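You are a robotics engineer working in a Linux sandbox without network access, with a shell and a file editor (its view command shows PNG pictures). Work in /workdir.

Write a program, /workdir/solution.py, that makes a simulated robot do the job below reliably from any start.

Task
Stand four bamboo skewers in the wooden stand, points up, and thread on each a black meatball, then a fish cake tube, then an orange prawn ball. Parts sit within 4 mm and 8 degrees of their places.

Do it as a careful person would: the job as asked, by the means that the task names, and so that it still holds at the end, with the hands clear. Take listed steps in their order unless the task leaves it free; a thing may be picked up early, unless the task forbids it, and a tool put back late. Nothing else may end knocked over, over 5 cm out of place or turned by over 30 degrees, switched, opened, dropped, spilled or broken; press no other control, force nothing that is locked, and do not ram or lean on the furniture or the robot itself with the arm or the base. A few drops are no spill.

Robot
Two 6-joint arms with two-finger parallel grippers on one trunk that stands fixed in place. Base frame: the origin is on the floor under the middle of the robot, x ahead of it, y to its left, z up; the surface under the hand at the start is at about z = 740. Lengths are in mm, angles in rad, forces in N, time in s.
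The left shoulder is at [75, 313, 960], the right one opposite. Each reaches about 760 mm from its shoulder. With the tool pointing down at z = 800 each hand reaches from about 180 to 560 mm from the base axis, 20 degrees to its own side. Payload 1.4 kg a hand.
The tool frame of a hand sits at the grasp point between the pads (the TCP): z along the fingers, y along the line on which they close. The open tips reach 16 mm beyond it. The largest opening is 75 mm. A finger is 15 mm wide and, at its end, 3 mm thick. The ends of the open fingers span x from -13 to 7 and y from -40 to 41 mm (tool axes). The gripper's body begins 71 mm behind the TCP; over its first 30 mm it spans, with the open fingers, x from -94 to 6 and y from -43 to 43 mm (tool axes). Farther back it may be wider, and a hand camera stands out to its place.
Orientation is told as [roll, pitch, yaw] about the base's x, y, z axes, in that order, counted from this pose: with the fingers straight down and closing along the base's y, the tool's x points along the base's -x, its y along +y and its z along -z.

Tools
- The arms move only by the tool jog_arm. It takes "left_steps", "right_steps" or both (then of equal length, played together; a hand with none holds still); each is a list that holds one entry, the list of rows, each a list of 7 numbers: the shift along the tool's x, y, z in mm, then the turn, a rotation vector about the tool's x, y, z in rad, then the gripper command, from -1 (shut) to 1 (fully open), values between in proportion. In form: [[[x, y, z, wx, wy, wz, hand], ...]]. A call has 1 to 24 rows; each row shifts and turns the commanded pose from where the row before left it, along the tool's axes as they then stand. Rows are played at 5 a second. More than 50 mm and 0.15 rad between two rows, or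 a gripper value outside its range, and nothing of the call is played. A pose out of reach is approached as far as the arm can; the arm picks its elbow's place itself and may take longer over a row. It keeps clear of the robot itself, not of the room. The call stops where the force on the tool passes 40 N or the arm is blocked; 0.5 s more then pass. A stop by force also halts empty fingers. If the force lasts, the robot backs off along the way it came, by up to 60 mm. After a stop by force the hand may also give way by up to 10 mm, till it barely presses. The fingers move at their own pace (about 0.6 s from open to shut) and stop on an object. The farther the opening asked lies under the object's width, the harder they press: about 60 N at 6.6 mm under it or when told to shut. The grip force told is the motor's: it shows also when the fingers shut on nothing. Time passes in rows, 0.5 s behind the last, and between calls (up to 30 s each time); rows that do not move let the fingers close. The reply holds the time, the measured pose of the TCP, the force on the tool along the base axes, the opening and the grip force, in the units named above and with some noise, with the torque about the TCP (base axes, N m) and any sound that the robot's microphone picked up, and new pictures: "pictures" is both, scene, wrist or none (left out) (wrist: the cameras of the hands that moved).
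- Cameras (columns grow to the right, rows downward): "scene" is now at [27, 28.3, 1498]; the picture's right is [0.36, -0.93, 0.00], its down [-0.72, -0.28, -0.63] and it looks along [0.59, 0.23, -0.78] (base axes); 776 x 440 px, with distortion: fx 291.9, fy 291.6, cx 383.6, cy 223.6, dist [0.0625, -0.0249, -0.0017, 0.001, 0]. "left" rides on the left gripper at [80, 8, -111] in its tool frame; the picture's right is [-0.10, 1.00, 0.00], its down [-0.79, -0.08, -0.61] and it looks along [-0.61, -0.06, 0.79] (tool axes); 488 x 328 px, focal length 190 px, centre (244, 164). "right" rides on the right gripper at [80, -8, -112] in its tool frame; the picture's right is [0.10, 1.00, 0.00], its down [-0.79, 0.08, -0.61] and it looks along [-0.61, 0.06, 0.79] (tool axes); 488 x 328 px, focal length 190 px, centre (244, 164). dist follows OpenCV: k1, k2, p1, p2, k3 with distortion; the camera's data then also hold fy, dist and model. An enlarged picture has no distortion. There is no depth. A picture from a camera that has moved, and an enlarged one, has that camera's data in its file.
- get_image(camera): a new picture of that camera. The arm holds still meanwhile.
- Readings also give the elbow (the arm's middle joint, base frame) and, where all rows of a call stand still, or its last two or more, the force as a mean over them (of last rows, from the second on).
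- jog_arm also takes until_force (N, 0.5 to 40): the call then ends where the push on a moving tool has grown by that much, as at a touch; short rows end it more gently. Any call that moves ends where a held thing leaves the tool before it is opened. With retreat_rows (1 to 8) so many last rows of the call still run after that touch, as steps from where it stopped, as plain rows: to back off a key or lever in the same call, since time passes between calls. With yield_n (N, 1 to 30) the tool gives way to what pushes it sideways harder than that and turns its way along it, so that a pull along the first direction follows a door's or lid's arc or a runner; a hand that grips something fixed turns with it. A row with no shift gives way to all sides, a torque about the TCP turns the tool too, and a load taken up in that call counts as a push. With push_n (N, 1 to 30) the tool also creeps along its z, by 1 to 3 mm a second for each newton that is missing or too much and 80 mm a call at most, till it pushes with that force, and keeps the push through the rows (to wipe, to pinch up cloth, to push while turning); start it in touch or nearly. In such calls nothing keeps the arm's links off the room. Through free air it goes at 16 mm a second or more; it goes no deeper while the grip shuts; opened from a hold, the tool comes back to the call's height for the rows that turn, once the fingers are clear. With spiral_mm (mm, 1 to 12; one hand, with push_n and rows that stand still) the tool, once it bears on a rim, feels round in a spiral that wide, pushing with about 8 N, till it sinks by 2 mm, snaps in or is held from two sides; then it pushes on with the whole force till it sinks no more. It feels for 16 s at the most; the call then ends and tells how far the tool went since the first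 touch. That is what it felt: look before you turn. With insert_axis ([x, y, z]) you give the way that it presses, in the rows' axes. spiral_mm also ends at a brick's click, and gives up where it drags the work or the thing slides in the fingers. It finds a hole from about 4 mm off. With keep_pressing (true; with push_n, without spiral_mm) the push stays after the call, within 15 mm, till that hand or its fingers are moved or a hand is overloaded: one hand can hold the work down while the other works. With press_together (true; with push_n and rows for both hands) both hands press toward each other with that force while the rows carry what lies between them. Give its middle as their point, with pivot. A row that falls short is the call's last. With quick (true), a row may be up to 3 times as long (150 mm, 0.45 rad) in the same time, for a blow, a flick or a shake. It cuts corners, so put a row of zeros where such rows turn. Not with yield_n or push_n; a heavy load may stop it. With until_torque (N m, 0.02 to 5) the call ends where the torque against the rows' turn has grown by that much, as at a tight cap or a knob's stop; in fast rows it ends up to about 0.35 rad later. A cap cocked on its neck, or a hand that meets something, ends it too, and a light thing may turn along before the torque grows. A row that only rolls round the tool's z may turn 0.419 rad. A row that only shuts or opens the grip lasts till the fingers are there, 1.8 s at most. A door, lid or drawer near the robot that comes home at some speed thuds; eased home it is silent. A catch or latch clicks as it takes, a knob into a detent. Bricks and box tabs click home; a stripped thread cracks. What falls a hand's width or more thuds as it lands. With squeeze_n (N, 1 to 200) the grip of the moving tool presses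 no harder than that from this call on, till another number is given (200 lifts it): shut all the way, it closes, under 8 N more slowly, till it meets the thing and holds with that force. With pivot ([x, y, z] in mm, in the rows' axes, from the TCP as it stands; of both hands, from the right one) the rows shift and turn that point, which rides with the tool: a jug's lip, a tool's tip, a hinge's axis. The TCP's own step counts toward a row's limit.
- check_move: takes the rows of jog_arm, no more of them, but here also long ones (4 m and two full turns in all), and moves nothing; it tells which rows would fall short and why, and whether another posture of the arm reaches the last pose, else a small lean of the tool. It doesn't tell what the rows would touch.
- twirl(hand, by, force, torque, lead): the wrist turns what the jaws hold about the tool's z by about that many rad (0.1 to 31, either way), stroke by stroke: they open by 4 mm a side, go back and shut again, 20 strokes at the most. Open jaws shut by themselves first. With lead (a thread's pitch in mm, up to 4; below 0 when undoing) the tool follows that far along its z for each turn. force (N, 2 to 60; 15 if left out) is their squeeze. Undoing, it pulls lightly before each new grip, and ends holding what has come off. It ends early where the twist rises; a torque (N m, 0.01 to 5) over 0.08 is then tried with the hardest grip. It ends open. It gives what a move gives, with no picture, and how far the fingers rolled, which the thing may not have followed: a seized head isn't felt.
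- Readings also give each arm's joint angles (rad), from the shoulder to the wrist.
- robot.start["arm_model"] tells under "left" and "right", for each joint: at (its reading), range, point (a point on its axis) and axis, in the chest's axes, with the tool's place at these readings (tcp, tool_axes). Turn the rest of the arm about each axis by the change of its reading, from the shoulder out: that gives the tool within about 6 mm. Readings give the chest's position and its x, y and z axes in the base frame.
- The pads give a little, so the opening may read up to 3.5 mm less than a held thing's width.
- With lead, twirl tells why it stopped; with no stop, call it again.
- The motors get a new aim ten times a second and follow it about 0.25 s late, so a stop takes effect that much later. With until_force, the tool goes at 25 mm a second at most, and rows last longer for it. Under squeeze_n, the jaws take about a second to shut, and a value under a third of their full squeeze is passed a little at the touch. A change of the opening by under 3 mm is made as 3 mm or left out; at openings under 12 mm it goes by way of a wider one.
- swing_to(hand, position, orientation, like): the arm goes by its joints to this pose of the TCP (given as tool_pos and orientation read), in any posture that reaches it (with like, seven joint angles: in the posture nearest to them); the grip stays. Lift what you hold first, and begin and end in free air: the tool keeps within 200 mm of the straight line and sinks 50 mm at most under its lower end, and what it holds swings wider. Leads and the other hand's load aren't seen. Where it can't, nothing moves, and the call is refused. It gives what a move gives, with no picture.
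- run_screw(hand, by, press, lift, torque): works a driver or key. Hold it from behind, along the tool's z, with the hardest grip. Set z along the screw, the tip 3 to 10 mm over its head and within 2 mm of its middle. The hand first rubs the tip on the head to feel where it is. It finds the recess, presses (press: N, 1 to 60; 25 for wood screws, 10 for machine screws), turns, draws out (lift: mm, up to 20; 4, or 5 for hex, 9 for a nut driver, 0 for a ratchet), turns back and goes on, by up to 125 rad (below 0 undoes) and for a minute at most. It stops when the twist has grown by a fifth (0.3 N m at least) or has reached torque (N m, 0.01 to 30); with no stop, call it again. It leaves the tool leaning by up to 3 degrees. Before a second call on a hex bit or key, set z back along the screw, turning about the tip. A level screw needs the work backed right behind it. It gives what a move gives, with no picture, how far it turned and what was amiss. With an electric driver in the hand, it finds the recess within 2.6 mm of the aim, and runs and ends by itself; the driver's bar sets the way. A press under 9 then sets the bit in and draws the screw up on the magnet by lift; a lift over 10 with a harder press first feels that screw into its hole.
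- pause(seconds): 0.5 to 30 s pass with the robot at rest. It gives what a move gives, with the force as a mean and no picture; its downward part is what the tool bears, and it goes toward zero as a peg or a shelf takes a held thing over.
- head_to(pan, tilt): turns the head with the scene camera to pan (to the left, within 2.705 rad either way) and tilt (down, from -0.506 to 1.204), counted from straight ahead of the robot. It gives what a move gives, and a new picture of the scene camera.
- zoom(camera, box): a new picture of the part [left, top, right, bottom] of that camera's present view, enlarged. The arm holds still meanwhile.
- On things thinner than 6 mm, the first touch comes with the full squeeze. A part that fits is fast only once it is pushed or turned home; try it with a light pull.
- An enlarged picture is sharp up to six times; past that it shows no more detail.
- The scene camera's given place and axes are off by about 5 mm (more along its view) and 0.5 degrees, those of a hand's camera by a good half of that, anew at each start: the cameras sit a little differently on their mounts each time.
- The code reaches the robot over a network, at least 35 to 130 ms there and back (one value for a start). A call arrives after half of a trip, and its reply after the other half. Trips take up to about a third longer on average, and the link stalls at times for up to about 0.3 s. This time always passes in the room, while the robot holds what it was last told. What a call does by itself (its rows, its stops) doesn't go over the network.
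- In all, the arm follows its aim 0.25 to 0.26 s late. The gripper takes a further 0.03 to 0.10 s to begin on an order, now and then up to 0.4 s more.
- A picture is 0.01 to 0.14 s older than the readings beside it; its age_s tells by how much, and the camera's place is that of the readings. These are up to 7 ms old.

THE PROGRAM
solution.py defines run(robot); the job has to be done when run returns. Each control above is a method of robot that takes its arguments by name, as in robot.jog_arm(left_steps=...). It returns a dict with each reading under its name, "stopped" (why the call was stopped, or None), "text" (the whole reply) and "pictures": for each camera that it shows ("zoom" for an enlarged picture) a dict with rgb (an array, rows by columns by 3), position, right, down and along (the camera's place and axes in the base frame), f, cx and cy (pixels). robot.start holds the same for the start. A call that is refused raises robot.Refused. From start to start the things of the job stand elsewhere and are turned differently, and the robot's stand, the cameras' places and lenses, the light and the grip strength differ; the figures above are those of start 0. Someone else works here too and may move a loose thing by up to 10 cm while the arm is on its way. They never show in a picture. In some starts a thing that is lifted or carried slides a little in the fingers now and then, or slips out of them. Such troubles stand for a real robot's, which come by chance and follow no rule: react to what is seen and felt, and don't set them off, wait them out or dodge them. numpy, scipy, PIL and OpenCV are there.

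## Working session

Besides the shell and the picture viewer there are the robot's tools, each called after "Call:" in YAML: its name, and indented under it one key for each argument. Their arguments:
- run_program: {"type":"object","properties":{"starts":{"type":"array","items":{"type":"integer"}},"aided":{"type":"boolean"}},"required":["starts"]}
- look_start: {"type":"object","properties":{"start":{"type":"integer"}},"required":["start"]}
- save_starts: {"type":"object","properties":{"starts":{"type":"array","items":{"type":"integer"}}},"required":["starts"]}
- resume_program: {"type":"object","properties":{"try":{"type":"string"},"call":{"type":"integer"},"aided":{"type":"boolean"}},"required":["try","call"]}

Start 0 reads:
clock: 0.0
left_tool_pos: [241.4, 487.3, 978.8]
left_orientation: [0.014, 0.002, 0.003]
left_wrist_force: [0.4, 0.2, 0.9]
left_wrist_torque: [0.01, 0.05, 0.03]
left_gripper_width: 74.9
left_finger_force: 0.1
left_joint angles: [-0.688, 0.073, 0.0, 1.754, 1.306, 1.581, -0.684]
left_elbow: [90.0, 324.8, 1223.0]
right_tool_pos: [268.3, -57.0, 980.4]
right_orientation: [-0.002, -0.007, 0.005]
right_wrist_force: [0.2, -0.3, 0.5]
right_wrist_torque: [0.03, -0.01, 0.0]
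right_gripper_width: 74.9
right_finger_force: 0.1
right_joint angles: [0.771, 0.297, 0.0, 1.48, 1.36, 1.578, 0.766]
right_elbow: [130.3, -232.0, 1212.0]
chest position: [0.2, 0.0, 960.0]
chest axes: [[1.0, 0.0004, 0.0], [-0.0004, 1.0, 0.0], [0.0, 0.0, 1.0]]
head pan, tilt: [0.37, 0.89]
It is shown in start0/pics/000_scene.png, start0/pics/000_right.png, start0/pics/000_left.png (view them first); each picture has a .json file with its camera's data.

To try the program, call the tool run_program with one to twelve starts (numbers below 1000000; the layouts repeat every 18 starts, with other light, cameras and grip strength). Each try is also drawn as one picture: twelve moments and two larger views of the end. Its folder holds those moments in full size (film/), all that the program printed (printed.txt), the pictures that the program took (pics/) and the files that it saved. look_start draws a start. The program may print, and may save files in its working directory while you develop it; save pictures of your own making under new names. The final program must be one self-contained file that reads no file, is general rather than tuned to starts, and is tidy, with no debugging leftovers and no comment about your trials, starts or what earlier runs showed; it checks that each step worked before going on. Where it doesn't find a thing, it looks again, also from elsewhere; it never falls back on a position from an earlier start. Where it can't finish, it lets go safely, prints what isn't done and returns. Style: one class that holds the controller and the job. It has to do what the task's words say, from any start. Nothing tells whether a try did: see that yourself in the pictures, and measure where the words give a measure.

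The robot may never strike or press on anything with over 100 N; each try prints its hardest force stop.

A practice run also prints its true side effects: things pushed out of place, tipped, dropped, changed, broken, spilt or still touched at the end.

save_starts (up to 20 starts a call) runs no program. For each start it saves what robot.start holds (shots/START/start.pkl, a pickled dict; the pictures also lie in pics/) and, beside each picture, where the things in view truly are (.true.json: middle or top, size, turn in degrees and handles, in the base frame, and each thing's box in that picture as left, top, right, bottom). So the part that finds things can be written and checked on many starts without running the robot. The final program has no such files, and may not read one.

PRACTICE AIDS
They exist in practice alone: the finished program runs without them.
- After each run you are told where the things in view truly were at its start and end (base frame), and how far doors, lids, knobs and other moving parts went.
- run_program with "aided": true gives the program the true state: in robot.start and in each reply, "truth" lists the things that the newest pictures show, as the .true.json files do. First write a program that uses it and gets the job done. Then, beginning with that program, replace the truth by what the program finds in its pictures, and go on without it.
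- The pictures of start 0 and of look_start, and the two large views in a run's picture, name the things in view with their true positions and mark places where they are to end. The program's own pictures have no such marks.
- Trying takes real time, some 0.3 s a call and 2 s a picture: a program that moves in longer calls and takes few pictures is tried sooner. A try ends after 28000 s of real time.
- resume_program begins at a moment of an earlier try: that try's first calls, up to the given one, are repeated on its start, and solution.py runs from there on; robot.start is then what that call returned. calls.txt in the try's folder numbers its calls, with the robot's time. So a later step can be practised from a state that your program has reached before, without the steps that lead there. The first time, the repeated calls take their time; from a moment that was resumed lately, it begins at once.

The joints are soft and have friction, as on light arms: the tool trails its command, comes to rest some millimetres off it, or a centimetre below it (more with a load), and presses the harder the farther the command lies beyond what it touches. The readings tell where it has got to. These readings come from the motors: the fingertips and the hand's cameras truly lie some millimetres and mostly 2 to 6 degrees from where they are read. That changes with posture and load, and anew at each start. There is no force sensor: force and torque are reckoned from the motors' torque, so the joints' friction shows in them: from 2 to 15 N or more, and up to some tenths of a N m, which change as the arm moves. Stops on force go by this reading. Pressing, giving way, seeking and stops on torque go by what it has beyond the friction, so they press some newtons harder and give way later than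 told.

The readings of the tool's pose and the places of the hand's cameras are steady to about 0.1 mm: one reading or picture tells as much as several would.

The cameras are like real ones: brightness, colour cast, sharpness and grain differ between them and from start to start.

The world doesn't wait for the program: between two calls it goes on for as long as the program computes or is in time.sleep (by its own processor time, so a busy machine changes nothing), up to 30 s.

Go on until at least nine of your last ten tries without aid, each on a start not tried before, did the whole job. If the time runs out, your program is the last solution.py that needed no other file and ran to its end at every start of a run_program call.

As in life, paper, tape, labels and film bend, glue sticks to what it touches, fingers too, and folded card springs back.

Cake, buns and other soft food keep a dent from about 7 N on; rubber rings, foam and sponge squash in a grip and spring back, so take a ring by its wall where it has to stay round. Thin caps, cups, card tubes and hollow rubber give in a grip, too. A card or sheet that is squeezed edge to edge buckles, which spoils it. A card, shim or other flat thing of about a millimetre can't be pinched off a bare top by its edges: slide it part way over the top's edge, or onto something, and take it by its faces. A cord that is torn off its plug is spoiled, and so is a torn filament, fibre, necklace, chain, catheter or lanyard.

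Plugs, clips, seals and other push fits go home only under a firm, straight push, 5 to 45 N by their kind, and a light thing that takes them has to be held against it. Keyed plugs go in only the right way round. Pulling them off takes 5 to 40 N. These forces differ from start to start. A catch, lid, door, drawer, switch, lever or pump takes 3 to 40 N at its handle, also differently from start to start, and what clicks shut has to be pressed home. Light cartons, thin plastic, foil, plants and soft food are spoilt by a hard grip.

```bash
cd /workdir; ls -laR . | head -50; for f in start0/pics/*.json; do echo $f; cat $f; echo; done; nproc; free -g; python3 -c "import cv2, scipy, numpy; print(cv2.__version__, scipy.__version__, numpy.__version__)"
```

```text
.:
total 16
drwxr-xr-x  4 agent agent 4096 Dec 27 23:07 .
drwxr-xr-x 22 root  root  4096 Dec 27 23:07 ..
drwxr-xr-x  2 agent agent 4096 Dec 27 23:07 pics
drwxr-xr-x  3 agent agent 4096 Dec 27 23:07 start0

./pics:
total 8
drwxr-xr-x 2 agent agent 4096 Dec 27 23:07 .
drwxr-xr-x 4 agent agent 4096 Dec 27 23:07 ..

./start0:
total 12
drwxr-xr-x 3 agent agent 4096 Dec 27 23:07 .
drwxr-xr-x 4 agent agent 4096 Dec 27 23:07 ..
drwxr-xr-x 2 agent agent 4096 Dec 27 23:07 pics

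./start0/pics:
total 884
drwxr-xr-x 2 agent agent   4096 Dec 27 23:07 .
drwxr-xr-x 3 agent agent   4096 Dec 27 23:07 ..
-rw-r--r-- 1 agent agent    195 Jan  1  1970 000_left.json
-rw-r--r-- 1 agent agent 254654 Jan  1  1970 000_left.png
-rw-r--r-- 1 agent agent    197 Jan  1  1970 000_right.json
-rw-r--r-- 1 agent agent 202754 Jan  1  1970 000_right.png
-rw-r--r-- 1 agent agent    272 Jan  1  1970 000_scene.json
-rw-r--r-- 1 agent agent 418733 Jan  1  1970 000_scene.png
start0/pics/000_left.json
{"position": [160.9, 494.3, 1090.6], "right": [0.0952, 0.9954, 0.0131], "down": [0.7887, -0.0835, 0.609], "along": [0.6072, -0.0477, -0.793], "f": 189.7, "cx": 244.0, "cy": 164.0, "age_s": 0.046}
start0/pics/000_right.json
{"position": [187.6, -66.0, 1090.8], "right": [-0.1017, 0.9948, -0.0017], "down": [0.7827, 0.0812, 0.6172], "along": [0.6141, 0.0614, -0.7869], "f": 189.7, "cx": 244.0, "cy": 164.0, "age_s": 0.015}
start0/pics/000_scene.json
{"position": [27.0, 28.3, 1498.0], "right": [0.3618, -0.9322, 0.0], "down": [-0.7244, -0.2812, -0.6294], "along": [0.5868, 0.2277, -0.7771], "f": 291.9, "cx": 383.6, "cy": 223.6, "fy": 291.6, "dist": [0.0625, -0.0249, -0.0017, 0.001, 0], "model": "radial", "age_s": 0.048}
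2
               total        used        free      shared  buff/cache   available
Mem:               3           0           3           0           0           3
Swap:              0           0           0
4.12.0 1.16.1 2.3.5
```

View /workdir/start0/pics/000_scene.png

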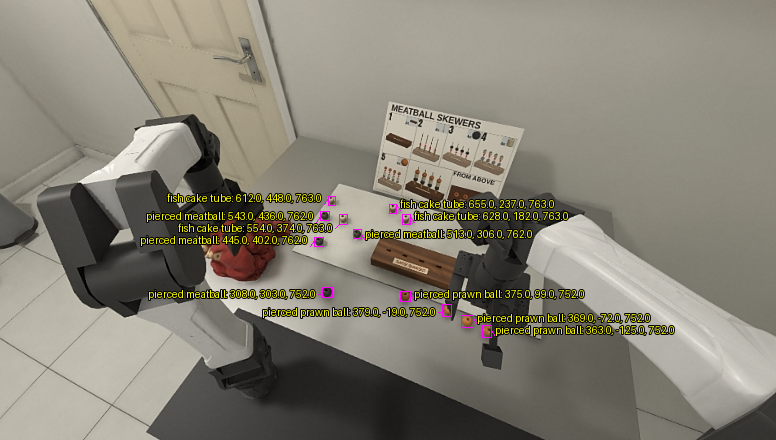

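View /workdir/start0/pics/000_right.png

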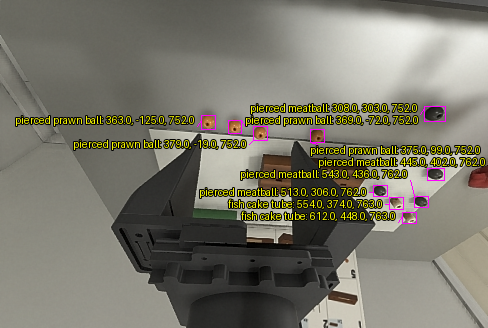

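View /workdir/start0/pics/000_left.png

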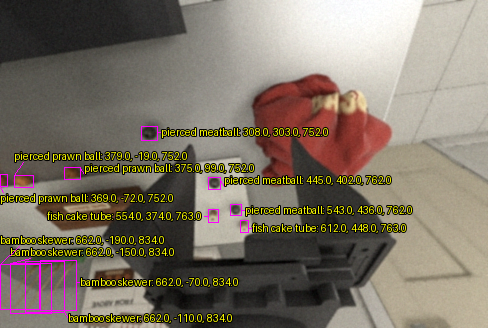

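Call:
save_starts:
  starts: [0,1,2,3,4,5,6,7,8,9,10,11,12,13,14,15,16,17]

```text
shots/0: start.pkl, pics/000_scene.true.json, pics/000_right.true.json, pics/000_left.true.json
shots/1: start.pkl, pics/000_scene.true.json, pics/000_right.true.json, pics/000_left.true.json
shots/2: start.pkl, pics/000_scene.true.json, pics/000_right.true.json, pics/000_left.true.json
shots/3: start.pkl, pics/000_scene.true.json, pics/000_right.true.json, pics/000_left.true.json
shots/4: start.pkl, pics/000_scene.true.json, pics/000_right.true.json, pics/000_left.true.json
shots/5: start.pkl, pics/000_scene.true.json, pics/000_right.true.json, pics/000_left.true.json
shots/6: start.pkl, pics/000_scene.true.json, pics/000_right.true.json, pics/000_left.true.json
shots/7: start.pkl, pics/000_scene.true.json, pics/000_right.true.json, pics/000_left.true.json
shots/8: start.pkl, pics/000_scene.true.json, pics/000_right.true.json, pics/000_left.true.json
shots/9: start.pkl, pics/000_scene.true.json, pics/000_right.true.json, pics/000_left.true.json
shots/10: start.pkl, pics/000_scene.true.json, pics/000_right.true.json, pics/000_left.true.json
shots/11: start.pkl, pics/000_scene.true.json, pics/000_right.true.json, pics/000_left.true.json
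shots/12: start.pkl, pics/000_scene.true.json, pics/000_right.true.json, pics/000_left.true.json
shots/13: start.pkl, pics/000_scene.true.json, pics/000_right.true.json, pics/000_left.true.json
shots/14: start.pkl, pics/000_scene.true.json, pics/000_right.true.json, pics/000_left.true.json
shots/15: start.pkl, pics/000_scene.true.json, pics/000_right.true.json, pics/000_left.true.json
shots/16: start.pkl, pics/000_scene.true.json, pics/000_right.true.json, pics/000_left.true.json
shots/17: start.pkl, pics/000_scene.true.json, pics/000_right.true.json, pics/000_left.true.json
```

Call:
look_start:
  start: 1

```text
clock: 0.0
left_tool_pos: [292.6, 160.4, 981.8]
left_orientation: [-0.012, -0.004, -0.003]
left_wrist_force: [-0.5, 0.3, -1.3]
left_wrist_torque: [0.0, 0.0, -0.07]
left_gripper_width: 75.0
left_finger_force: 0.0
left_joint angles: [0.463, 0.134, 0.0, 1.674, 1.325, 1.56, 0.459]
left_elbow: [109.9, 275.1, 1222.0]
right_tool_pos: [266.7, -459.9, 978.5]
right_orientation: [-0.012, 0.004, -0.005]
right_wrist_force: [0.1, 0.6, -0.1]
right_wrist_torque: [-0.01, -0.01, 0.02]
right_gripper_width: 75.0
right_finger_force: 0.0
right_joint angles: [-0.56, 0.094, 0.0, 1.735, 1.311, 1.583, -0.555]
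right_elbow: [98.2, -324.0, 1223.0]
chest position: [-0.1, 0.1, 959.9]
chest axes: [[1.0, 0.0, 0.0], [0.0, 1.0, 0.0], [0.0, 0.0, 1.0]]
head pan, tilt: [0.148, 1.005]
pictures: runs/002_start1/pics/000_scene.png, runs/002_start1/pics/000_right.png, runs/002_start1/pics/000_left.png
```

```bash
cd /workdir; ls shots/0 shots/0/pics; for f in shots/0/pics/*.true.json; do echo $f; cat $f; echo; done; python3 -c "
import pickle
d=pickle.load(open('shots/0/start.pkl','rb'))
for k,v in d.items():
    if k!='pictures': print(k,':',v)
print({k:list(v.keys()) for k,v in d['pictures'].items()})
"
```

```text
shots/0:
pics
start.pkl

shots/0/pics:
000_left.json
000_left.png
000_left.true.json
000_right.json
000_right.png
000_right.true.json
000_scene.json
000_scene.png
000_scene.true.json
shots/0/pics/000_left.true.json
{"time_s": 0.0, "things": [{"name": "bamboo skewer", "centre": [662.0, -70.0, 834.0], "size": [11.0, 4.0, 148.0], "yaw": -90.0, "tilt": 0, "foot_top_z": [760.0, 908.0], "box": [40, 260, 76, 310]}, {"name": "pierced meatball", "centre": [543.0, 436.0, 762.0], "size": [27.0, 26.0, 25.0], "yaw": -56.0, "tilt": 0, "foot_top_z": [750.0, 775.0], "box": [230, 204, 241, 215]}, {"name": "fish cake tube", "centre": [655.0, 237.0, 763.0], "size": [22.0, 21.0, 26.0], "yaw": -42.0, "tilt": 0, "foot_top_z": [750.0, 776.0]}, {"name": "pierced prawn ball", "centre": [369.0, -72.0, 752.0], "size": [27.0, 26.0, 25.0], "yaw": -72.0, "tilt": 0, "foot_top_z": [740.0, 765.0], "box": [0, 174, 7, 186]}, {"name": "bamboo skewer", "centre": [662.0, -110.0, 834.0], "size": [11.0, 4.0, 148.0], "yaw": -90.0, "tilt": 0, "foot_top_z": [760.0, 908.0], "box": [25, 261, 64, 312]}, {"name": "pierced meatball", "centre": [445.0, 402.0, 762.0], "size": [27.0, 26.0, 25.0], "yaw": -11.0, "tilt": 0, "foot_top_z":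 [750.0, 775.0], "box": [208, 177, 220, 189]}, {"name": "fish cake tube", "centre": [554.0, 374.0, 763.0], "size": [22.0, 21.0, 26.0], "yaw": -69.0, "tilt": 0, "foot_top_z": [750.0, 776.0], "box": [208, 209, 218, 222]}, {"name": "pierced prawn ball", "centre": [363.0, -125.0, 752.0], "size": [27.0, 26.0, 25.0], "yaw": 166.0, "tilt": 0, "foot_top_z": [740.0, 765.0]}, {"name": "bamboo skewer", "centre": [662.0, -150.0, 834.0], "size": [11.0, 4.0, 148.0], "yaw": -90.0, "tilt": 0, "foot_top_z": [760.0, 908.0], "box": [10, 263, 51, 313]}, {"name": "pierced meatball", "centre": [308.0, 303.0, 752.0], "size": [27.0, 26.0, 25.0], "yaw": -160.0, "tilt": 0, "foot_top_z": [740.0, 765.0], "box": [141, 126, 157, 140]}, {"name": "fish cake tube", "centre": [628.0, 182.0, 763.0], "size": [22.0, 21.0, 26.0], "yaw": 49.0, "tilt": 0, "foot_top_z": [750.0, 776.0]}, {"name": "pierced prawn ball", "centre": [375.0, 99.0, 752.0], "size": [27.0, 26.0, 25.0], "yaw": -7.0, "tilt": 0, "foot_top_z": [740.0, 765.0], "box": [64, 167, 80, 179]}, {"name": "bamboo skewer", "centre": [662.0, -190.0, 834.0], "size": [11.0, 4.0, 148.0], "yaw": -90.0, "tilt": 0, "foot_top_z": [760.0, 908.0], "box": [0, 264, 39, 309]}, {"name": "pierced meatball", "centre": [513.0, 306.0, 762.0], "size": [27.0, 26.0, 25.0], "yaw": -142.0, "tilt": 0, "foot_top_z": [750.0, 775.0]}, {"name": "fish cake tube", "centre": [612.0, 448.0, 763.0], "size": [22.0, 21.0, 26.0], "yaw": 129.0, "tilt": 0, "foot_top_z": [750.0, 776.0], "box": [240, 220, 248, 232]}, {"name": "pierced prawn ball", "centre": [379.0, -19.0, 752.0], "size": [27.0, 26.0, 25.0], "yaw": -126.0, "tilt": 0, "foot_top_z": [740.0, 765.0], "box": [14, 175, 33, 187]}]}
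shots/0/pics/000_right.true.json
{"time_s": 0.0, "things": [{"name": "bamboo skewer", "centre": [662.0, -70.0, 834.0], "size": [11.0, 4.0, 148.0], "yaw": -90.0, "tilt": 0, "foot_top_z": [760.0, 908.0]}, {"name": "pierced meatball", "centre": [543.0, 436.0, 762.0], "size": [27.0, 26.0, 25.0], "yaw": -56.0, "tilt": 0, "foot_top_z": [750.0, 775.0], "box": [414, 196, 428, 207]}, {"name": "fish cake tube", "centre": [655.0, 237.0, 763.0], "size": [22.0, 21.0, 26.0], "yaw": -42.0, "tilt": 0, "foot_top_z": [750.0, 776.0]}, {"name": "pierced prawn ball", "centre": [369.0, -72.0, 752.0], "size": [27.0, 26.0, 25.0], "yaw": -72.0, "tilt": 0, "foot_top_z": [740.0, 765.0], "box": [228, 120, 241, 133]}, {"name": "bamboo skewer", "centre": [662.0, -110.0, 834.0], "size": [11.0, 4.0, 148.0], "yaw": -90.0, "tilt": 0, "foot_top_z": [760.0, 908.0]}, {"name": "pierced meatball", "centre": [445.0, 402.0, 762.0], "size": [27.0, 26.0, 25.0], "yaw": -11.0, "tilt": 0, "foot_top_z": [750.0, 775.0], "box": [427, 168, 444, 180]}, {"name": "fish cake tube", "centre": [554.0, 374.0, 763.0], "size": [22.0, 21.0, 26.0], "yaw": -69.0, "tilt": 0, "foot_top_z": [750.0, 776.0], "box": [389, 197, 403, 209]}, {"name": "pierced prawn ball", "centre": [363.0, -125.0, 752.0], "size": [27.0, 26.0, 25.0], "yaw": 166.0, "tilt": 0, "foot_top_z": [740.0, 765.0], "box": [201, 115, 215, 129]}, {"name": "bamboo skewer", "centre": [662.0, -150.0, 834.0], "size": [11.0, 4.0, 148.0], "yaw": -90.0, "tilt": 0, "foot_top_z": [760.0, 908.0]}, {"name": "pierced meatball", "centre": [308.0, 303.0, 752.0], "size": [27.0, 26.0, 25.0], "yaw": -160.0, "tilt": 0, "foot_top_z": [740.0, 765.0], "box": [424, 106, 445, 121]}, {"name": "fish cake tube", "centre": [628.0, 182.0, 763.0], "size": [22.0, 21.0, 26.0], "yaw": 49.0, "tilt": 0,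 "foot_top_z": [750.0, 776.0]}, {"name": "pierced prawn ball", "centre": [375.0, 99.0, 752.0], "size": [27.0, 26.0, 25.0], "yaw": -7.0, "tilt": 0, "foot_top_z": [740.0, 765.0], "box": [310, 129, 324, 142]}, {"name": "bamboo skewer", "centre": [662.0, -190.0, 834.0], "size": [11.0, 4.0, 148.0], "yaw": -90.0, "tilt": 0, "foot_top_z": [760.0, 908.0]}, {"name": "pierced meatball", "centre": [513.0, 306.0, 762.0], "size": [27.0, 26.0, 25.0], "yaw": -142.0, "tilt": 0, "foot_top_z": [750.0, 775.0], "box": [373, 185, 387, 196]}, {"name": "fish cake tube", "centre": [612.0, 448.0, 763.0], "size": [22.0, 21.0, 26.0], "yaw": 129.0, "tilt": 0, "foot_top_z": [750.0, 776.0], "box": [402, 212, 416, 223]}, {"name": "pierced prawn ball", "centre": [379.0, -19.0, 752.0], "size": [27.0, 26.0, 25.0], "yaw": -126.0, "tilt": 0, "foot_top_z": [740.0, 765.0], "box": [253, 126, 267, 140]}]}
shots/0/pics/000_scene.true.json
{"time_s": 0.0, "things": [{"name": "bamboo skewer", "centre": [662.0, -70.0, 834.0], "size": [11.0, 4.0, 148.0], "yaw": -90.0, "tilt": 0, "foot_top_z": [760.0, 908.0]}, {"name": "pierced meatball", "centre": [543.0, 436.0, 762.0], "size": [27.0, 26.0, 25.0], "yaw": -56.0, "tilt": 0, "foot_top_z": [750.0, 775.0], "box": [320, 211, 329, 220]}, {"name": "fish cake tube", "centre": [655.0, 237.0, 763.0], "size": [22.0, 21.0, 26.0], "yaw": -42.0, "tilt": 0, "foot_top_z": [750.0, 776.0], "box": [389, 204, 396, 213]}, {"name": "pierced prawn ball", "centre": [369.0, -72.0, 752.0], "size": [27.0, 26.0, 25.0], "yaw": -72.0, "tilt": 0, "foot_top_z": [740.0, 765.0], "box": [461, 315, 473, 327]}, {"name": "bamboo skewer", "centre": [662.0, -110.0, 834.0], "size": [11.0, 4.0, 148.0], "yaw": -90.0, "tilt": 0, "foot_top_z": [760.0, 908.0]}, {"name": "pierced meatball", "centre": [445.0, 402.0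, 762.0], "size": [27.0, 26.0, 25.0], "yaw": -11.0, "tilt": 0, "foot_top_z": [750.0, 775.0], "box": [314, 237, 323, 246]}, {"name": "fish cake tube", "centre": [554.0, 374.0, 763.0], "size": [22.0, 21.0, 26.0], "yaw": -69.0, "tilt": 0, "foot_top_z": [750.0, 776.0], "box": [339, 214, 347, 224]}, {"name": "pierced prawn ball", "centre": [363.0, -125.0, 752.0], "size": [27.0, 26.0, 25.0], "yaw": 166.0, "tilt": 0, "foot_top_z": [740.0, 765.0], "box": [482, 325, 491, 337]}, {"name": "bamboo skewer", "centre": [662.0, -150.0, 834.0], "size": [11.0, 4.0, 148.0], "yaw": -90.0, "tilt": 0, "foot_top_z": [760.0, 908.0]}, {"name": "pierced meatball", "centre": [308.0, 303.0, 752.0], "size": [27.0, 26.0, 25.0], "yaw": -160.0, "tilt": 0, "foot_top_z": [740.0, 765.0], "box": [322, 287, 332, 297]}, {"name": "fish cake tube", "centre": [628.0, 182.0, 763.0], "size": [22.0, 21.0, 26.0], "yaw": 49.0, "tilt": 0, "foot_top_z": [750.0, 776.0], "box": [402, 214, 410, 224]}, {"name": "pierced prawn ball", "centre": [375.0, 99.0, 752.0], "size": [27.0, 26.0, 25.0], "yaw": -7.0, "tilt": 0, "foot_top_z": [740.0, 765.0], "box": [400, 291, 410, 301]}, {"name": "bamboo skewer", "centre": [662.0, -190.0, 834.0], "size": [11.0, 4.0, 148.0], "yaw": -90.0, "tilt": 0, "foot_top_z": [760.0, 908.0]}, {"name": "pierced meatball", "centre": [513.0, 306.0, 762.0], "size": [27.0, 26.0, 25.0], "yaw": -142.0, "tilt": 0, "foot_top_z": [750.0, 775.0], "box": [353, 229, 361, 238]}, {"name": "fish cake tube", "centre": [612.0, 448.0, 763.0], "size": [22.0, 21.0, 26.0], "yaw": 129.0, "tilt": 0, "foot_top_z": [750.0, 776.0], "box": [328, 196, 335, 205]}, {"name": "pierced prawn ball", "centre": [379.0, -19.0, 752.0], "size": [27.0, 26.0, 25.0], "yaw": -126.0, "tilt": 0, "foot_top_z": [740.0, 765.0], "box": [442, 304, 451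, 316]}]}
stopped : None
text : clock: 0.0
left_tool_pos: [241.4, 487.3, 978.8]
left_orientation: [0.014, 0.002, 0.003]
left_wrist_force: [0.4, 0.2, 0.9]
left_wrist_torque: [0.01, 0.05, 0.03]
left_gripper_width: 74.9
left_finger_force: 0.1
left_joint angles: [-0.688, 0.073, 0.0, 1.754, 1.306, 1.581, -0.684]
left_elbow: [90.0, 324.8, 1223.0]
right_tool_pos: [268.3, -57.0, 980.4]
right_orientation: [-0.002, -0.007, 0.005]
right_wrist_force: [0.2, -0.3, 0.5]
right_wrist_torque: [0.03, -0.01, 0.0]
right_gripper_width: 74.9
right_finger_force: 0.1
right_joint angles: [0.771, 0.297, 0.0, 1.48, 1.36, 1.578, 0.766]
right_elbow: [130.3, -232.0, 1212.0]
chest position: [0.2, 0.0, 960.0]
chest axes: [[1.0, 0.0004, 0.0], [-0.0004, 1.0, 0.0], [0.0, 0.0, 1.0]]
head pan, tilt: [0.37, 0.89]
clock : 0.0
left_tool_pos : [241.4, 487.3, 978.8]
left_orientation : [0.014, 0.002, 0.003]
left_wrist_force : [0.4, 0.2, 0.9]
left_wrist_torque : [0.01, 0.05, 0.03]
left_gripper_width : 74.9
left_finger_force : 0.1
left_joint angles : [-0.688, 0.073, 0.0, 1.754, 1.306, 1.581, -0.684]
left_elbow : [90.0, 324.8, 1223.0]
right_tool_pos : [268.3, -57.0, 980.4]
right_orientation : [-0.002, -0.007, 0.005]
right_wrist_force : [0.2, -0.3, 0.5]
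right_wrist_torque : [0.03, -0.01, 0.0]
right_gripper_width : 74.9
right_finger_force : 0.1
right_joint angles : [0.771, 0.297, 0.0, 1.48, 1.36, 1.578, 0.766]
right_elbow : [130.3, -232.0, 1212.0]
chest position : [0.2, 0.0, 960.0]
chest axes : [[1.0, 0.0004, 0.0], [-0.0004, 1.0, 0.0], [0.0, 0.0, 1.0]]
head pan, tilt : [0.37, 0.89]
arm_model : {'left': {'at': [-0.68696, 0.0733, 0.0, 1.75475, 1.30638, 1.58197, -0.68399], 'range': [[-2.58309, 3.01942], [-1.53589, 2.05949], [0.0, 0.0], [0.03491, 3.05433], [-1.53589, 1.53589], [0.03491, 3.10669], [-2.05949, 2.05949]], 'point': [[60.0, 300.0, -40.9], [75.5, 312.7, 0.0], [75.5, 312.7, 0.0], [90.4, 324.9, 263.3], [285.4, 484.9, 259.0], [316.4, 510.3, 185.3], [285.8, 485.7, 149.7]], 'axis': [[0.0, 0.0, -1.0], [-0.6342, 0.7732, 0.0], [0.0, 0.0, 0.0], [-0.6342, 0.7732, 0.0], [-0.6342, 0.7732, 0.0], [0.7732, 0.6342, 0.0071], [0.0016, -0.0132, 0.9999]], 'slides': [False, False, False, False, False, False, False], 'tcp': [241.6, 487.3, 18.8], 'tool_axes': [[-1.0, -0.003, 0.0016], [-0.003, 0.9999, 0.0132], [-0.0016, 0.0132, -0.9999]]}, 'right': {'at': [0.77074, 0.29671, 0.0, 1.48021, 1.36031, 1.57708, 0.76603], 'range': [[-2.58309, 3.01942], [-1.53589, 2.05949], [0.0, 0.0], [0.03491, 3.05433], [-1.53589, 1.53589], [0.03491, 3.10669], [-2.05949, 2.05949]], 'point': [[60.0, -300.0, -40.9], [74.3, -286.0, 0.0], [74.3, -286.0, 0.0], [129.7, -232.3, 252.5], [310.6, -56.7, 261.0], [339.2, -28.9, 187.2], [311.1, -56.5, 151.7]], 'axis': [[0.0, 0.0, 1.0], [-0.6966, 0.7174, 0.0], [0.0, 0.0, 0.0], [-0.6966, 0.7174, 0.0], [-0.6966, 0.7174, 0.0], [-0.7174, -0.6966, -0.0044], [0.0075, -0.0014, -1.0]], 'slides': [False, False, False, False, False, False, False], 'tcp': [268.1, -56.9, 20.4], 'tool_axes': [[-1.0, -0.0047, -0.0075], [-0.0047, 1.0, -0.0015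], [0.0075, -0.0014, -1.0]]}}
{'scene': ['position', 'right', 'down', 'along', 'f', 'cx', 'cy', 'fy', 'dist', 'model', 'age_s', 'rgb'], 'right': ['position', 'right', 'down', 'along', 'f', 'cx', 'cy', 'age_s', 'rgb'], 'left': ['position', 'right', 'down', 'along', 'f', 'cx', 'cy', 'age_s', 'rgb']}
```

View /workdir/runs/002_start1/pics/000_scene.png

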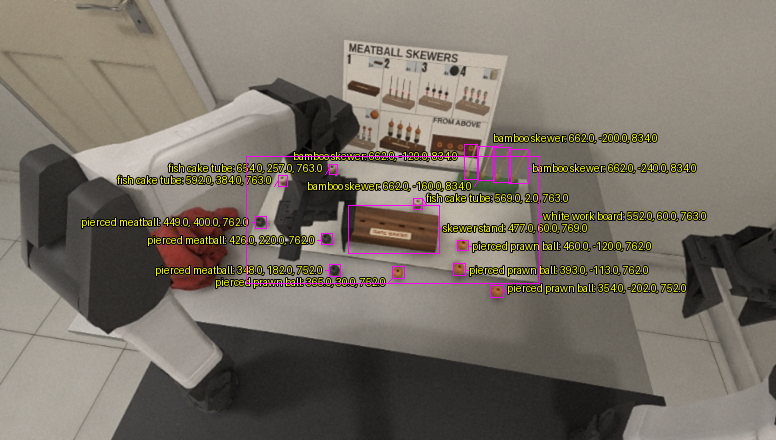

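```bash
cd /workdir; cat > survey.py <<'E'
import json,glob,pickle
for s in range(18):
    T={}
    for c in ['scene','left','right']:
        for t in json.load(open(f'shots/{s}/pics/000_{c}.true.json'))['things']:
            T[(t['name'],tuple(t['centre']))]=t
    d=pickle.load(open(f'shots/{s}/start.pkl','rb'))
    print('---',s,d['left_tool_pos'],d['right_tool_pos'],d['head pan, tilt'],d['chest position'])
    for n in sorted(set(k[0] for k in T)):
        L=[t for k,t in T.items() if k[0]==n]
        print('  ',n,L[0]['size'],[ (tuple(int(x) for x in t['centre']),int(t['yaw'])) if 'ball' not in n and 'tube' not in n else tuple(int(x) for x in t['centre']) for t in L])
E
python3 survey.py; python3 -c "
import json
for t in json.load(open('shots/1/pics/000_scene.true.json'))['things']:
    if 'stand' in t['name'] or 'board' in t['name']: print(t)
"
```

```text
--- 0 [241.4, 487.3, 978.8] [268.3, -57.0, 980.4] [0.37, 0.89] [0.2, 0.0, 960.0]
   bamboo skewer [11.0, 4.0, 148.0] [((662, -70, 834), -90), ((662, -110, 834), -90), ((662, -150, 834), -90), ((662, -190, 834), -90)]
   fish cake tube [22.0, 21.0, 26.0] [(655, 237, 763), (554, 374, 763), (628, 182, 763), (612, 448, 763)]
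   pierced meatball [27.0, 26.0, 25.0] [(543, 436, 762), (445, 402, 762), (308, 303, 752), (513, 306, 762)]
   pierced prawn ball [27.0, 26.0, 25.0] [(369, -72, 752), (363, -125, 752), (375, 99, 752), (379, -19, 752)]
--- 1 [292.6, 160.4, 981.8] [266.7, -459.9, 978.5] [0.148, 1.005] [-0.1, 0.1, 959.9]
   bamboo skewer [11.0, 4.0, 148.0] [((662, -120, 834), -90), ((662, -160, 834), -90), ((662, -200, 834), -90), ((662, -240, 834), -90)]
   fish cake tube [22.0, 21.0, 26.0] [(654, 257, 763), (569, 2, 763), (592, 384, 763)]
   pierced meatball [27.0, 26.0, 25.0] [(348, 182, 752), (426, 220, 762), (449, 400, 762)]
   pierced prawn ball [27.0, 26.0, 25.0] [(365, 30, 752), (460, -120, 762), (393, -113, 762), (354, -202, 752)]
   skewer stand [230.0, 90.0, 38.0] [((477, 60, 769), -90)]
   white work board [720.0, 320.0, 46.0] [((552, 60, 763), -90)]
--- 2 [304.1, 139.3, 1001.9] [268.0, -457.8, 979.0] [-0.002, 0.967] [0.0, -0.1, 960.0]
   bamboo skewer [11.0, 4.0, 148.0] [((662, -120, 834), -90), ((662, -160, 834), -90), ((662, -200, 834), -90), ((662, -240, 834), -90)]
   fish cake tube [22.0, 21.0, 26.0] [(691, 28, 763), (688, 138, 763), (676, 314, 763)]
   pierced meatball [27.0, 26.0, 25.0] [(445, 352, 762), (513, 363, 762), (353, 280, 752), (373, 154, 752)]
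   pierced prawn ball [27.0, 26.0, 25.0] [(357, 30, 752), (352, -32, 752), (472, -169, 762), (395, -219, 762)]
   skewer stand [230.0, 90.0, 38.0] [((477, 60, 769), -90)]
--- 3 [301.3, 134.4, 1006.0] [262.9, -463.8, 980.0] [-0.054, 0.944] [0.1, 0.0, 960.0]
   bamboo skewer [11.0, 4.0, 148.0] [((662, -120, 834), -90), ((662, -160, 834), -90), ((662, -200, 834), -90), ((662, -240, 834), -90)]
   fish cake tube [22.0, 21.0, 26.0] [(609, 230, 763), (609, -71, 763), (625, 361, 763)]
   pierced meatball [27.0, 26.0, 25.0] [(507, 398, 762), (395, 98, 762), (397, 314, 762)]
   pierced prawn ball [27.0, 26.0, 25.0] [(344, -187, 752), (400, -203, 762), (352, -80, 752), (515, -122, 762)]
   skewer stand [230.0, 90.0, 38.0] [((477, 60, 769), -90)]
   white work board [720.0, 320.0, 46.0] [((552, 60, 763), -90)]
--- 4 [313.3, 118.0, 982.4] [240.5, -487.0, 983.5] [-0.12, 1.133] [-0.1, 0.0, 960.2]
   bamboo skewer [11.0, 4.0, 148.0] [((662, -220, 834), -90), ((662, -260, 834), -90), ((662, -300, 834), -90), ((662, -340, 834), -90)]
   fish cake tube [22.0, 21.0, 26.0] [(575, -101, 763), (556, 262, 763), (582, 50, 763), (593, 304, 763)]
   pierced meatball [27.0, 26.0, 25.0] [(406, 128, 762), (379, 210, 753), (459, 268, 762), (531, 184, 762)]
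   pierced prawn ball [27.0, 26.0, 25.0] [(353, -186, 752), (491, -239, 762), (367, -272, 752), (438, -205, 762)]
--- 5 [296.2, 150.4, 981.0] [262.7, -79.7, 981.0] [0.157, 1.014] [-0.1, -0.0, 960.0]
   bamboo skewer [11.0, 4.0, 148.0] [((662, -160, 834), -90), ((662, -200, 834), -90), ((662, -240, 834), -90)]
   fish cake tube [22.0, 21.0, 26.0] [(597, -9, 763), (559, 283, 763), (653, 45, 763), (639, 382, 763)]
   pierced meatball [27.0, 26.0, 25.0] [(471, 274, 762), (461, 326, 762), (336, 184, 753), (411, 343, 762)]
   pierced prawn ball [27.0, 26.0, 25.0] [(353, -24, 752), (342, -186, 752), (348, 33, 752), (363, -89, 752)]
   skewer stand [230.0, 90.0, 38.0] [((477, 60, 769), -90)]
--- 6 [313.1, 113.2, 980.9] [302.1, -145.1, 981.1] [0.229, 1.049] [0.1, -0.0, 959.8]
   bamboo skewer [11.0, 4.0, 148.0] [((662, -120, 834), -90), ((662, -160, 834), -90), ((662, -200, 834), -90), ((662, -240, 834), -90)]
   fish cake tube [22.0, 21.0, 26.0] [(684, 121, 763), (549, 293, 763), (700, 39, 763), (689, 289, 763)]
   pierced meatball [27.0, 26.0, 25.0] [(416, 274, 762), (532, 392, 762), (417, 329, 762), (338, 245, 752)]
   pierced prawn ball [27.0, 26.0, 25.0] [(400, -142, 762), (348, 69, 752), (348, -187, 752), (463, -162, 762)]
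--- 7 [310.0, 121.5, 982.0] [255.7, -469.5, 1019.4] [0.133, 0.979] [0.1, 0.1, 959.9]
   bamboo skewer [11.0, 4.0, 148.0] [((662, -120, 834), -90), ((662, -160, 834), -90), ((662, -200, 834), -90), ((662, -240, 834), -90)]
   fish cake tube [22.0, 21.0, 26.0] [(664, 5, 763), (545, 291, 763), (617, 265, 763), (642, 363, 763)]
   pierced meatball [27.0, 26.0, 25.0] [(414, 362, 762), (343, 122, 752), (379, 281, 752), (501, 397, 762)]
   pierced prawn ball [27.0, 26.0, 25.0] [(479, -223, 762), (346, -19, 752), (376, -91, 752), (367, -185, 752)]
--- 8 [304.0, 128.3, 981.1] [266.8, -460.7, 979.4] [0.133, 1.065] [0.1, -0.0, 959.9]
   bamboo skewer [11.0, 4.0, 148.0] [((662, -120, 834), -90), ((662, -160, 834), -90), ((662, -200, 834), -90), ((662, -240, 834), -90)]
   fish cake tube [22.0, 21.0, 26.0] [(624, 14, 763), (556, 335, 763), (699, 206, 763)]
   pierced meatball [27.0, 26.0, 25.0] [(347, 117, 752), (434, 220, 762), (495, 311, 762), (393, 315, 762)]
   pierced prawn ball [27.0, 26.0, 25.0] [(430, -91, 762), (488, -124, 762), (349, -160, 752), (534, -186, 762)]
   skewer stand [230.0, 90.0, 38.0] [((477, 60, 769), -90)]
--- 9 [282.0, 434.6, 979.9] [241.0, -488.1, 979.3] [-0.168, 1.119] [0.1, 0.0, 960.0]
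   bamboo skewer [11.0, 4.0, 148.0] [((662, -220, 834), -90), ((662, -260, 834), -90), ((662, -300, 834), -90), ((662, -340, 834), -90)]
   fish cake tube [22.0, 21.0, 26.0] [(695, 84, 763), (552, 221, 763), (693, -48, 763), (647, 272, 763)]
   pierced meatball [27.0, 26.0, 25.0] [(446, 169, 762), (398, 220, 762), (497, 278, 762), (344, 265, 752)]
   pierced prawn ball [27.0, 26.0, 25.0] [(338, -110, 752), (490, -219, 762), (348, -158, 752), (343, -286, 753)]
--- 10 [317.0, 103.2, 981.0] [260.0, -463.8, 1009.3] [-0.059, 1.101] [0.1, 0.0, 960.0]
   bamboo skewer [11.0, 4.0, 148.0] [((662, -120, 834), -90), ((662, -160, 834), -90), ((662, -200, 834), -90), ((662, -240, 834), -90)]
   fish cake tube [22.0, 21.0, 26.0] [(639, 79, 763), (568, 313, 763), (682, 77, 763)]
   pierced meatball [27.0, 26.0, 25.0] [(369, 306, 752), (461, 340, 762), (341, 155, 753)]
   pierced prawn ball [27.0, 26.0, 25.0] [(398, -34, 762), (399, 61, 762), (364, -163, 752), (439, -169, 762)]
   skewer stand [230.0, 90.0, 38.0] [((477, 60, 769), -90)]
   white work board [720.0, 320.0, 46.0] [((552, 60, 763), -90)]
--- 11 [305.6, 135.0, 980.9] [298.5, -147.3, 980.5] [0.089, 0.97] [0.1, 0.0, 959.8]
   bamboo skewer [11.0, 4.0, 148.0] [((662, -120, 834), -90), ((662, -160, 834), -90), ((662, -200, 834), -90), ((662, -240, 834), -90)]
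   fish cake tube [22.0, 21.0, 26.0] [(616, -4, 763), (570, 310, 763), (613, 61, 763), (700, 352, 763)]
   pierced meatball [27.0, 26.0, 25.0] [(360, 290, 752), (393, 184, 762), (329, 235, 753), (539, 360, 762)]
   pierced prawn ball [27.0, 26.0, 25.0] [(364, -8, 752), (379, -64, 752), (349, -138, 752), (515, -225, 762)]
--- 12 [301.8, 145.7, 981.2] [297.3, -155.1, 980.6] [0.04, 0.976] [0.1, -0.0, 959.9]
   bamboo skewer [11.0, 4.0, 148.0] [((662, -120, 834), -90), ((662, -160, 834), -90), ((662, -200, 834), -90), ((662, -240, 834), -90)]
   fish cake tube [22.0, 21.0, 26.0] [(575, 272, 763), (575, 314, 763), (646, 6, 763), (655, 401, 763)]
   pierced meatball [27.0, 26.0, 25.0] [(479, 369, 762), (346, 322, 752), (340, 74, 753), (338, 133, 752)]
   pierced prawn ball [27.0, 26.0, 25.0] [(431, -143, 762), (511, -89, 762), (358, -193, 753), (352, -102, 752)]
--- 13 [309.3, 245.5, 981.2] [289.8, -418.3, 978.1] [0.087, 0.967] [0.0, 0.0, 960.0]
   bamboo skewer [11.0, 4.0, 148.0] [((662, -70, 834), -90), ((662, -110, 834), -90), ((662, -150, 834), -90), ((662, -190, 834), -90)]
   fish cake tube [22.0, 21.0, 26.0] [(619, 228, 763), (689, 194, 763)]
   pierced meatball [27.0, 26.0, 25.0] [(365, 252, 752), (395, 349, 762), (408, 401, 762), (374, 149, 752)]
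   pierced prawn ball [27.0, 26.0, 25.0] [(349, 52, 752), (526, -119, 762), (487, -48, 762), (375, -15, 752)]
   skewer stand [230.0, 90.0, 38.0] [((477, 110, 769), -90)]
   white work board [720.0, 320.0, 46.0] [((552, 110, 763), -90)]
--- 14 [282.7, 434.1, 978.8] [288.3, -167.7, 1020.5] [0.01, 1.0] [-0.0, 0.1, 960.1]
   bamboo skewer [11.0, 4.0, 148.0] [((662, -220, 834), -90), ((662, -260, 834), -90)]
   fish cake tube [22.0, 21.0, 26.0] [(633, 127, 763), (563, 211, 763), (567, -98, 763), (699, 230, 763)]
   pierced meatball [27.0, 26.0, 25.0] [(459, 302, 762), (349, 5, 752), (379, 74, 752), (352, 166, 752)]
   pierced prawn ball [27.0, 26.0, 25.0] [(400, -75, 762), (379, -159, 753), (335, -244, 753), (351, -91, 752)]
{'name': 'skewer stand', 'centre': [477.0, 60.0, 769.0], 'size': [230.0, 90.0, 38.0], 'yaw': -90.0, 'tilt': 0, 'foot_top_z': [750.0, 788.0], 'box': [348, 205, 439, 253]}
{'name': 'white work board', 'centre': [552.0, 60.0, 763.0], 'size': [720.0, 320.0, 46.0], 'yaw': -90.0, 'tilt': 0, 'foot_top_z': [740.0, 786.0], 'box': [246, 156, 539, 283]}Traceback (most recent call last):
  File "/workdir/survey.py", line 11, in <module>
    print('  ',n,L[0]['size'],[ (tuple(int(x) for x in t['centre']),int(t['yaw'])) if 'ball' not in n and 'tube' not in n else tuple(int(x) for x in t['centre']) for t in L])
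                 ~~~~^^^^^^^^
KeyError: 'size'
```

```bash
cd /workdir; python3 -c "
from PIL import Image
W=Image.new('RGB',(776*2,440*3))
for i,s in enumerate([2,3,4,5,6,7]):
    W.paste(Image.open(f'shots/{s}/pics/000_scene.png'),((i%2)*776,(i//2)*440))
W.save('/tmp/m.png')
"
```

```text
(no output)
```

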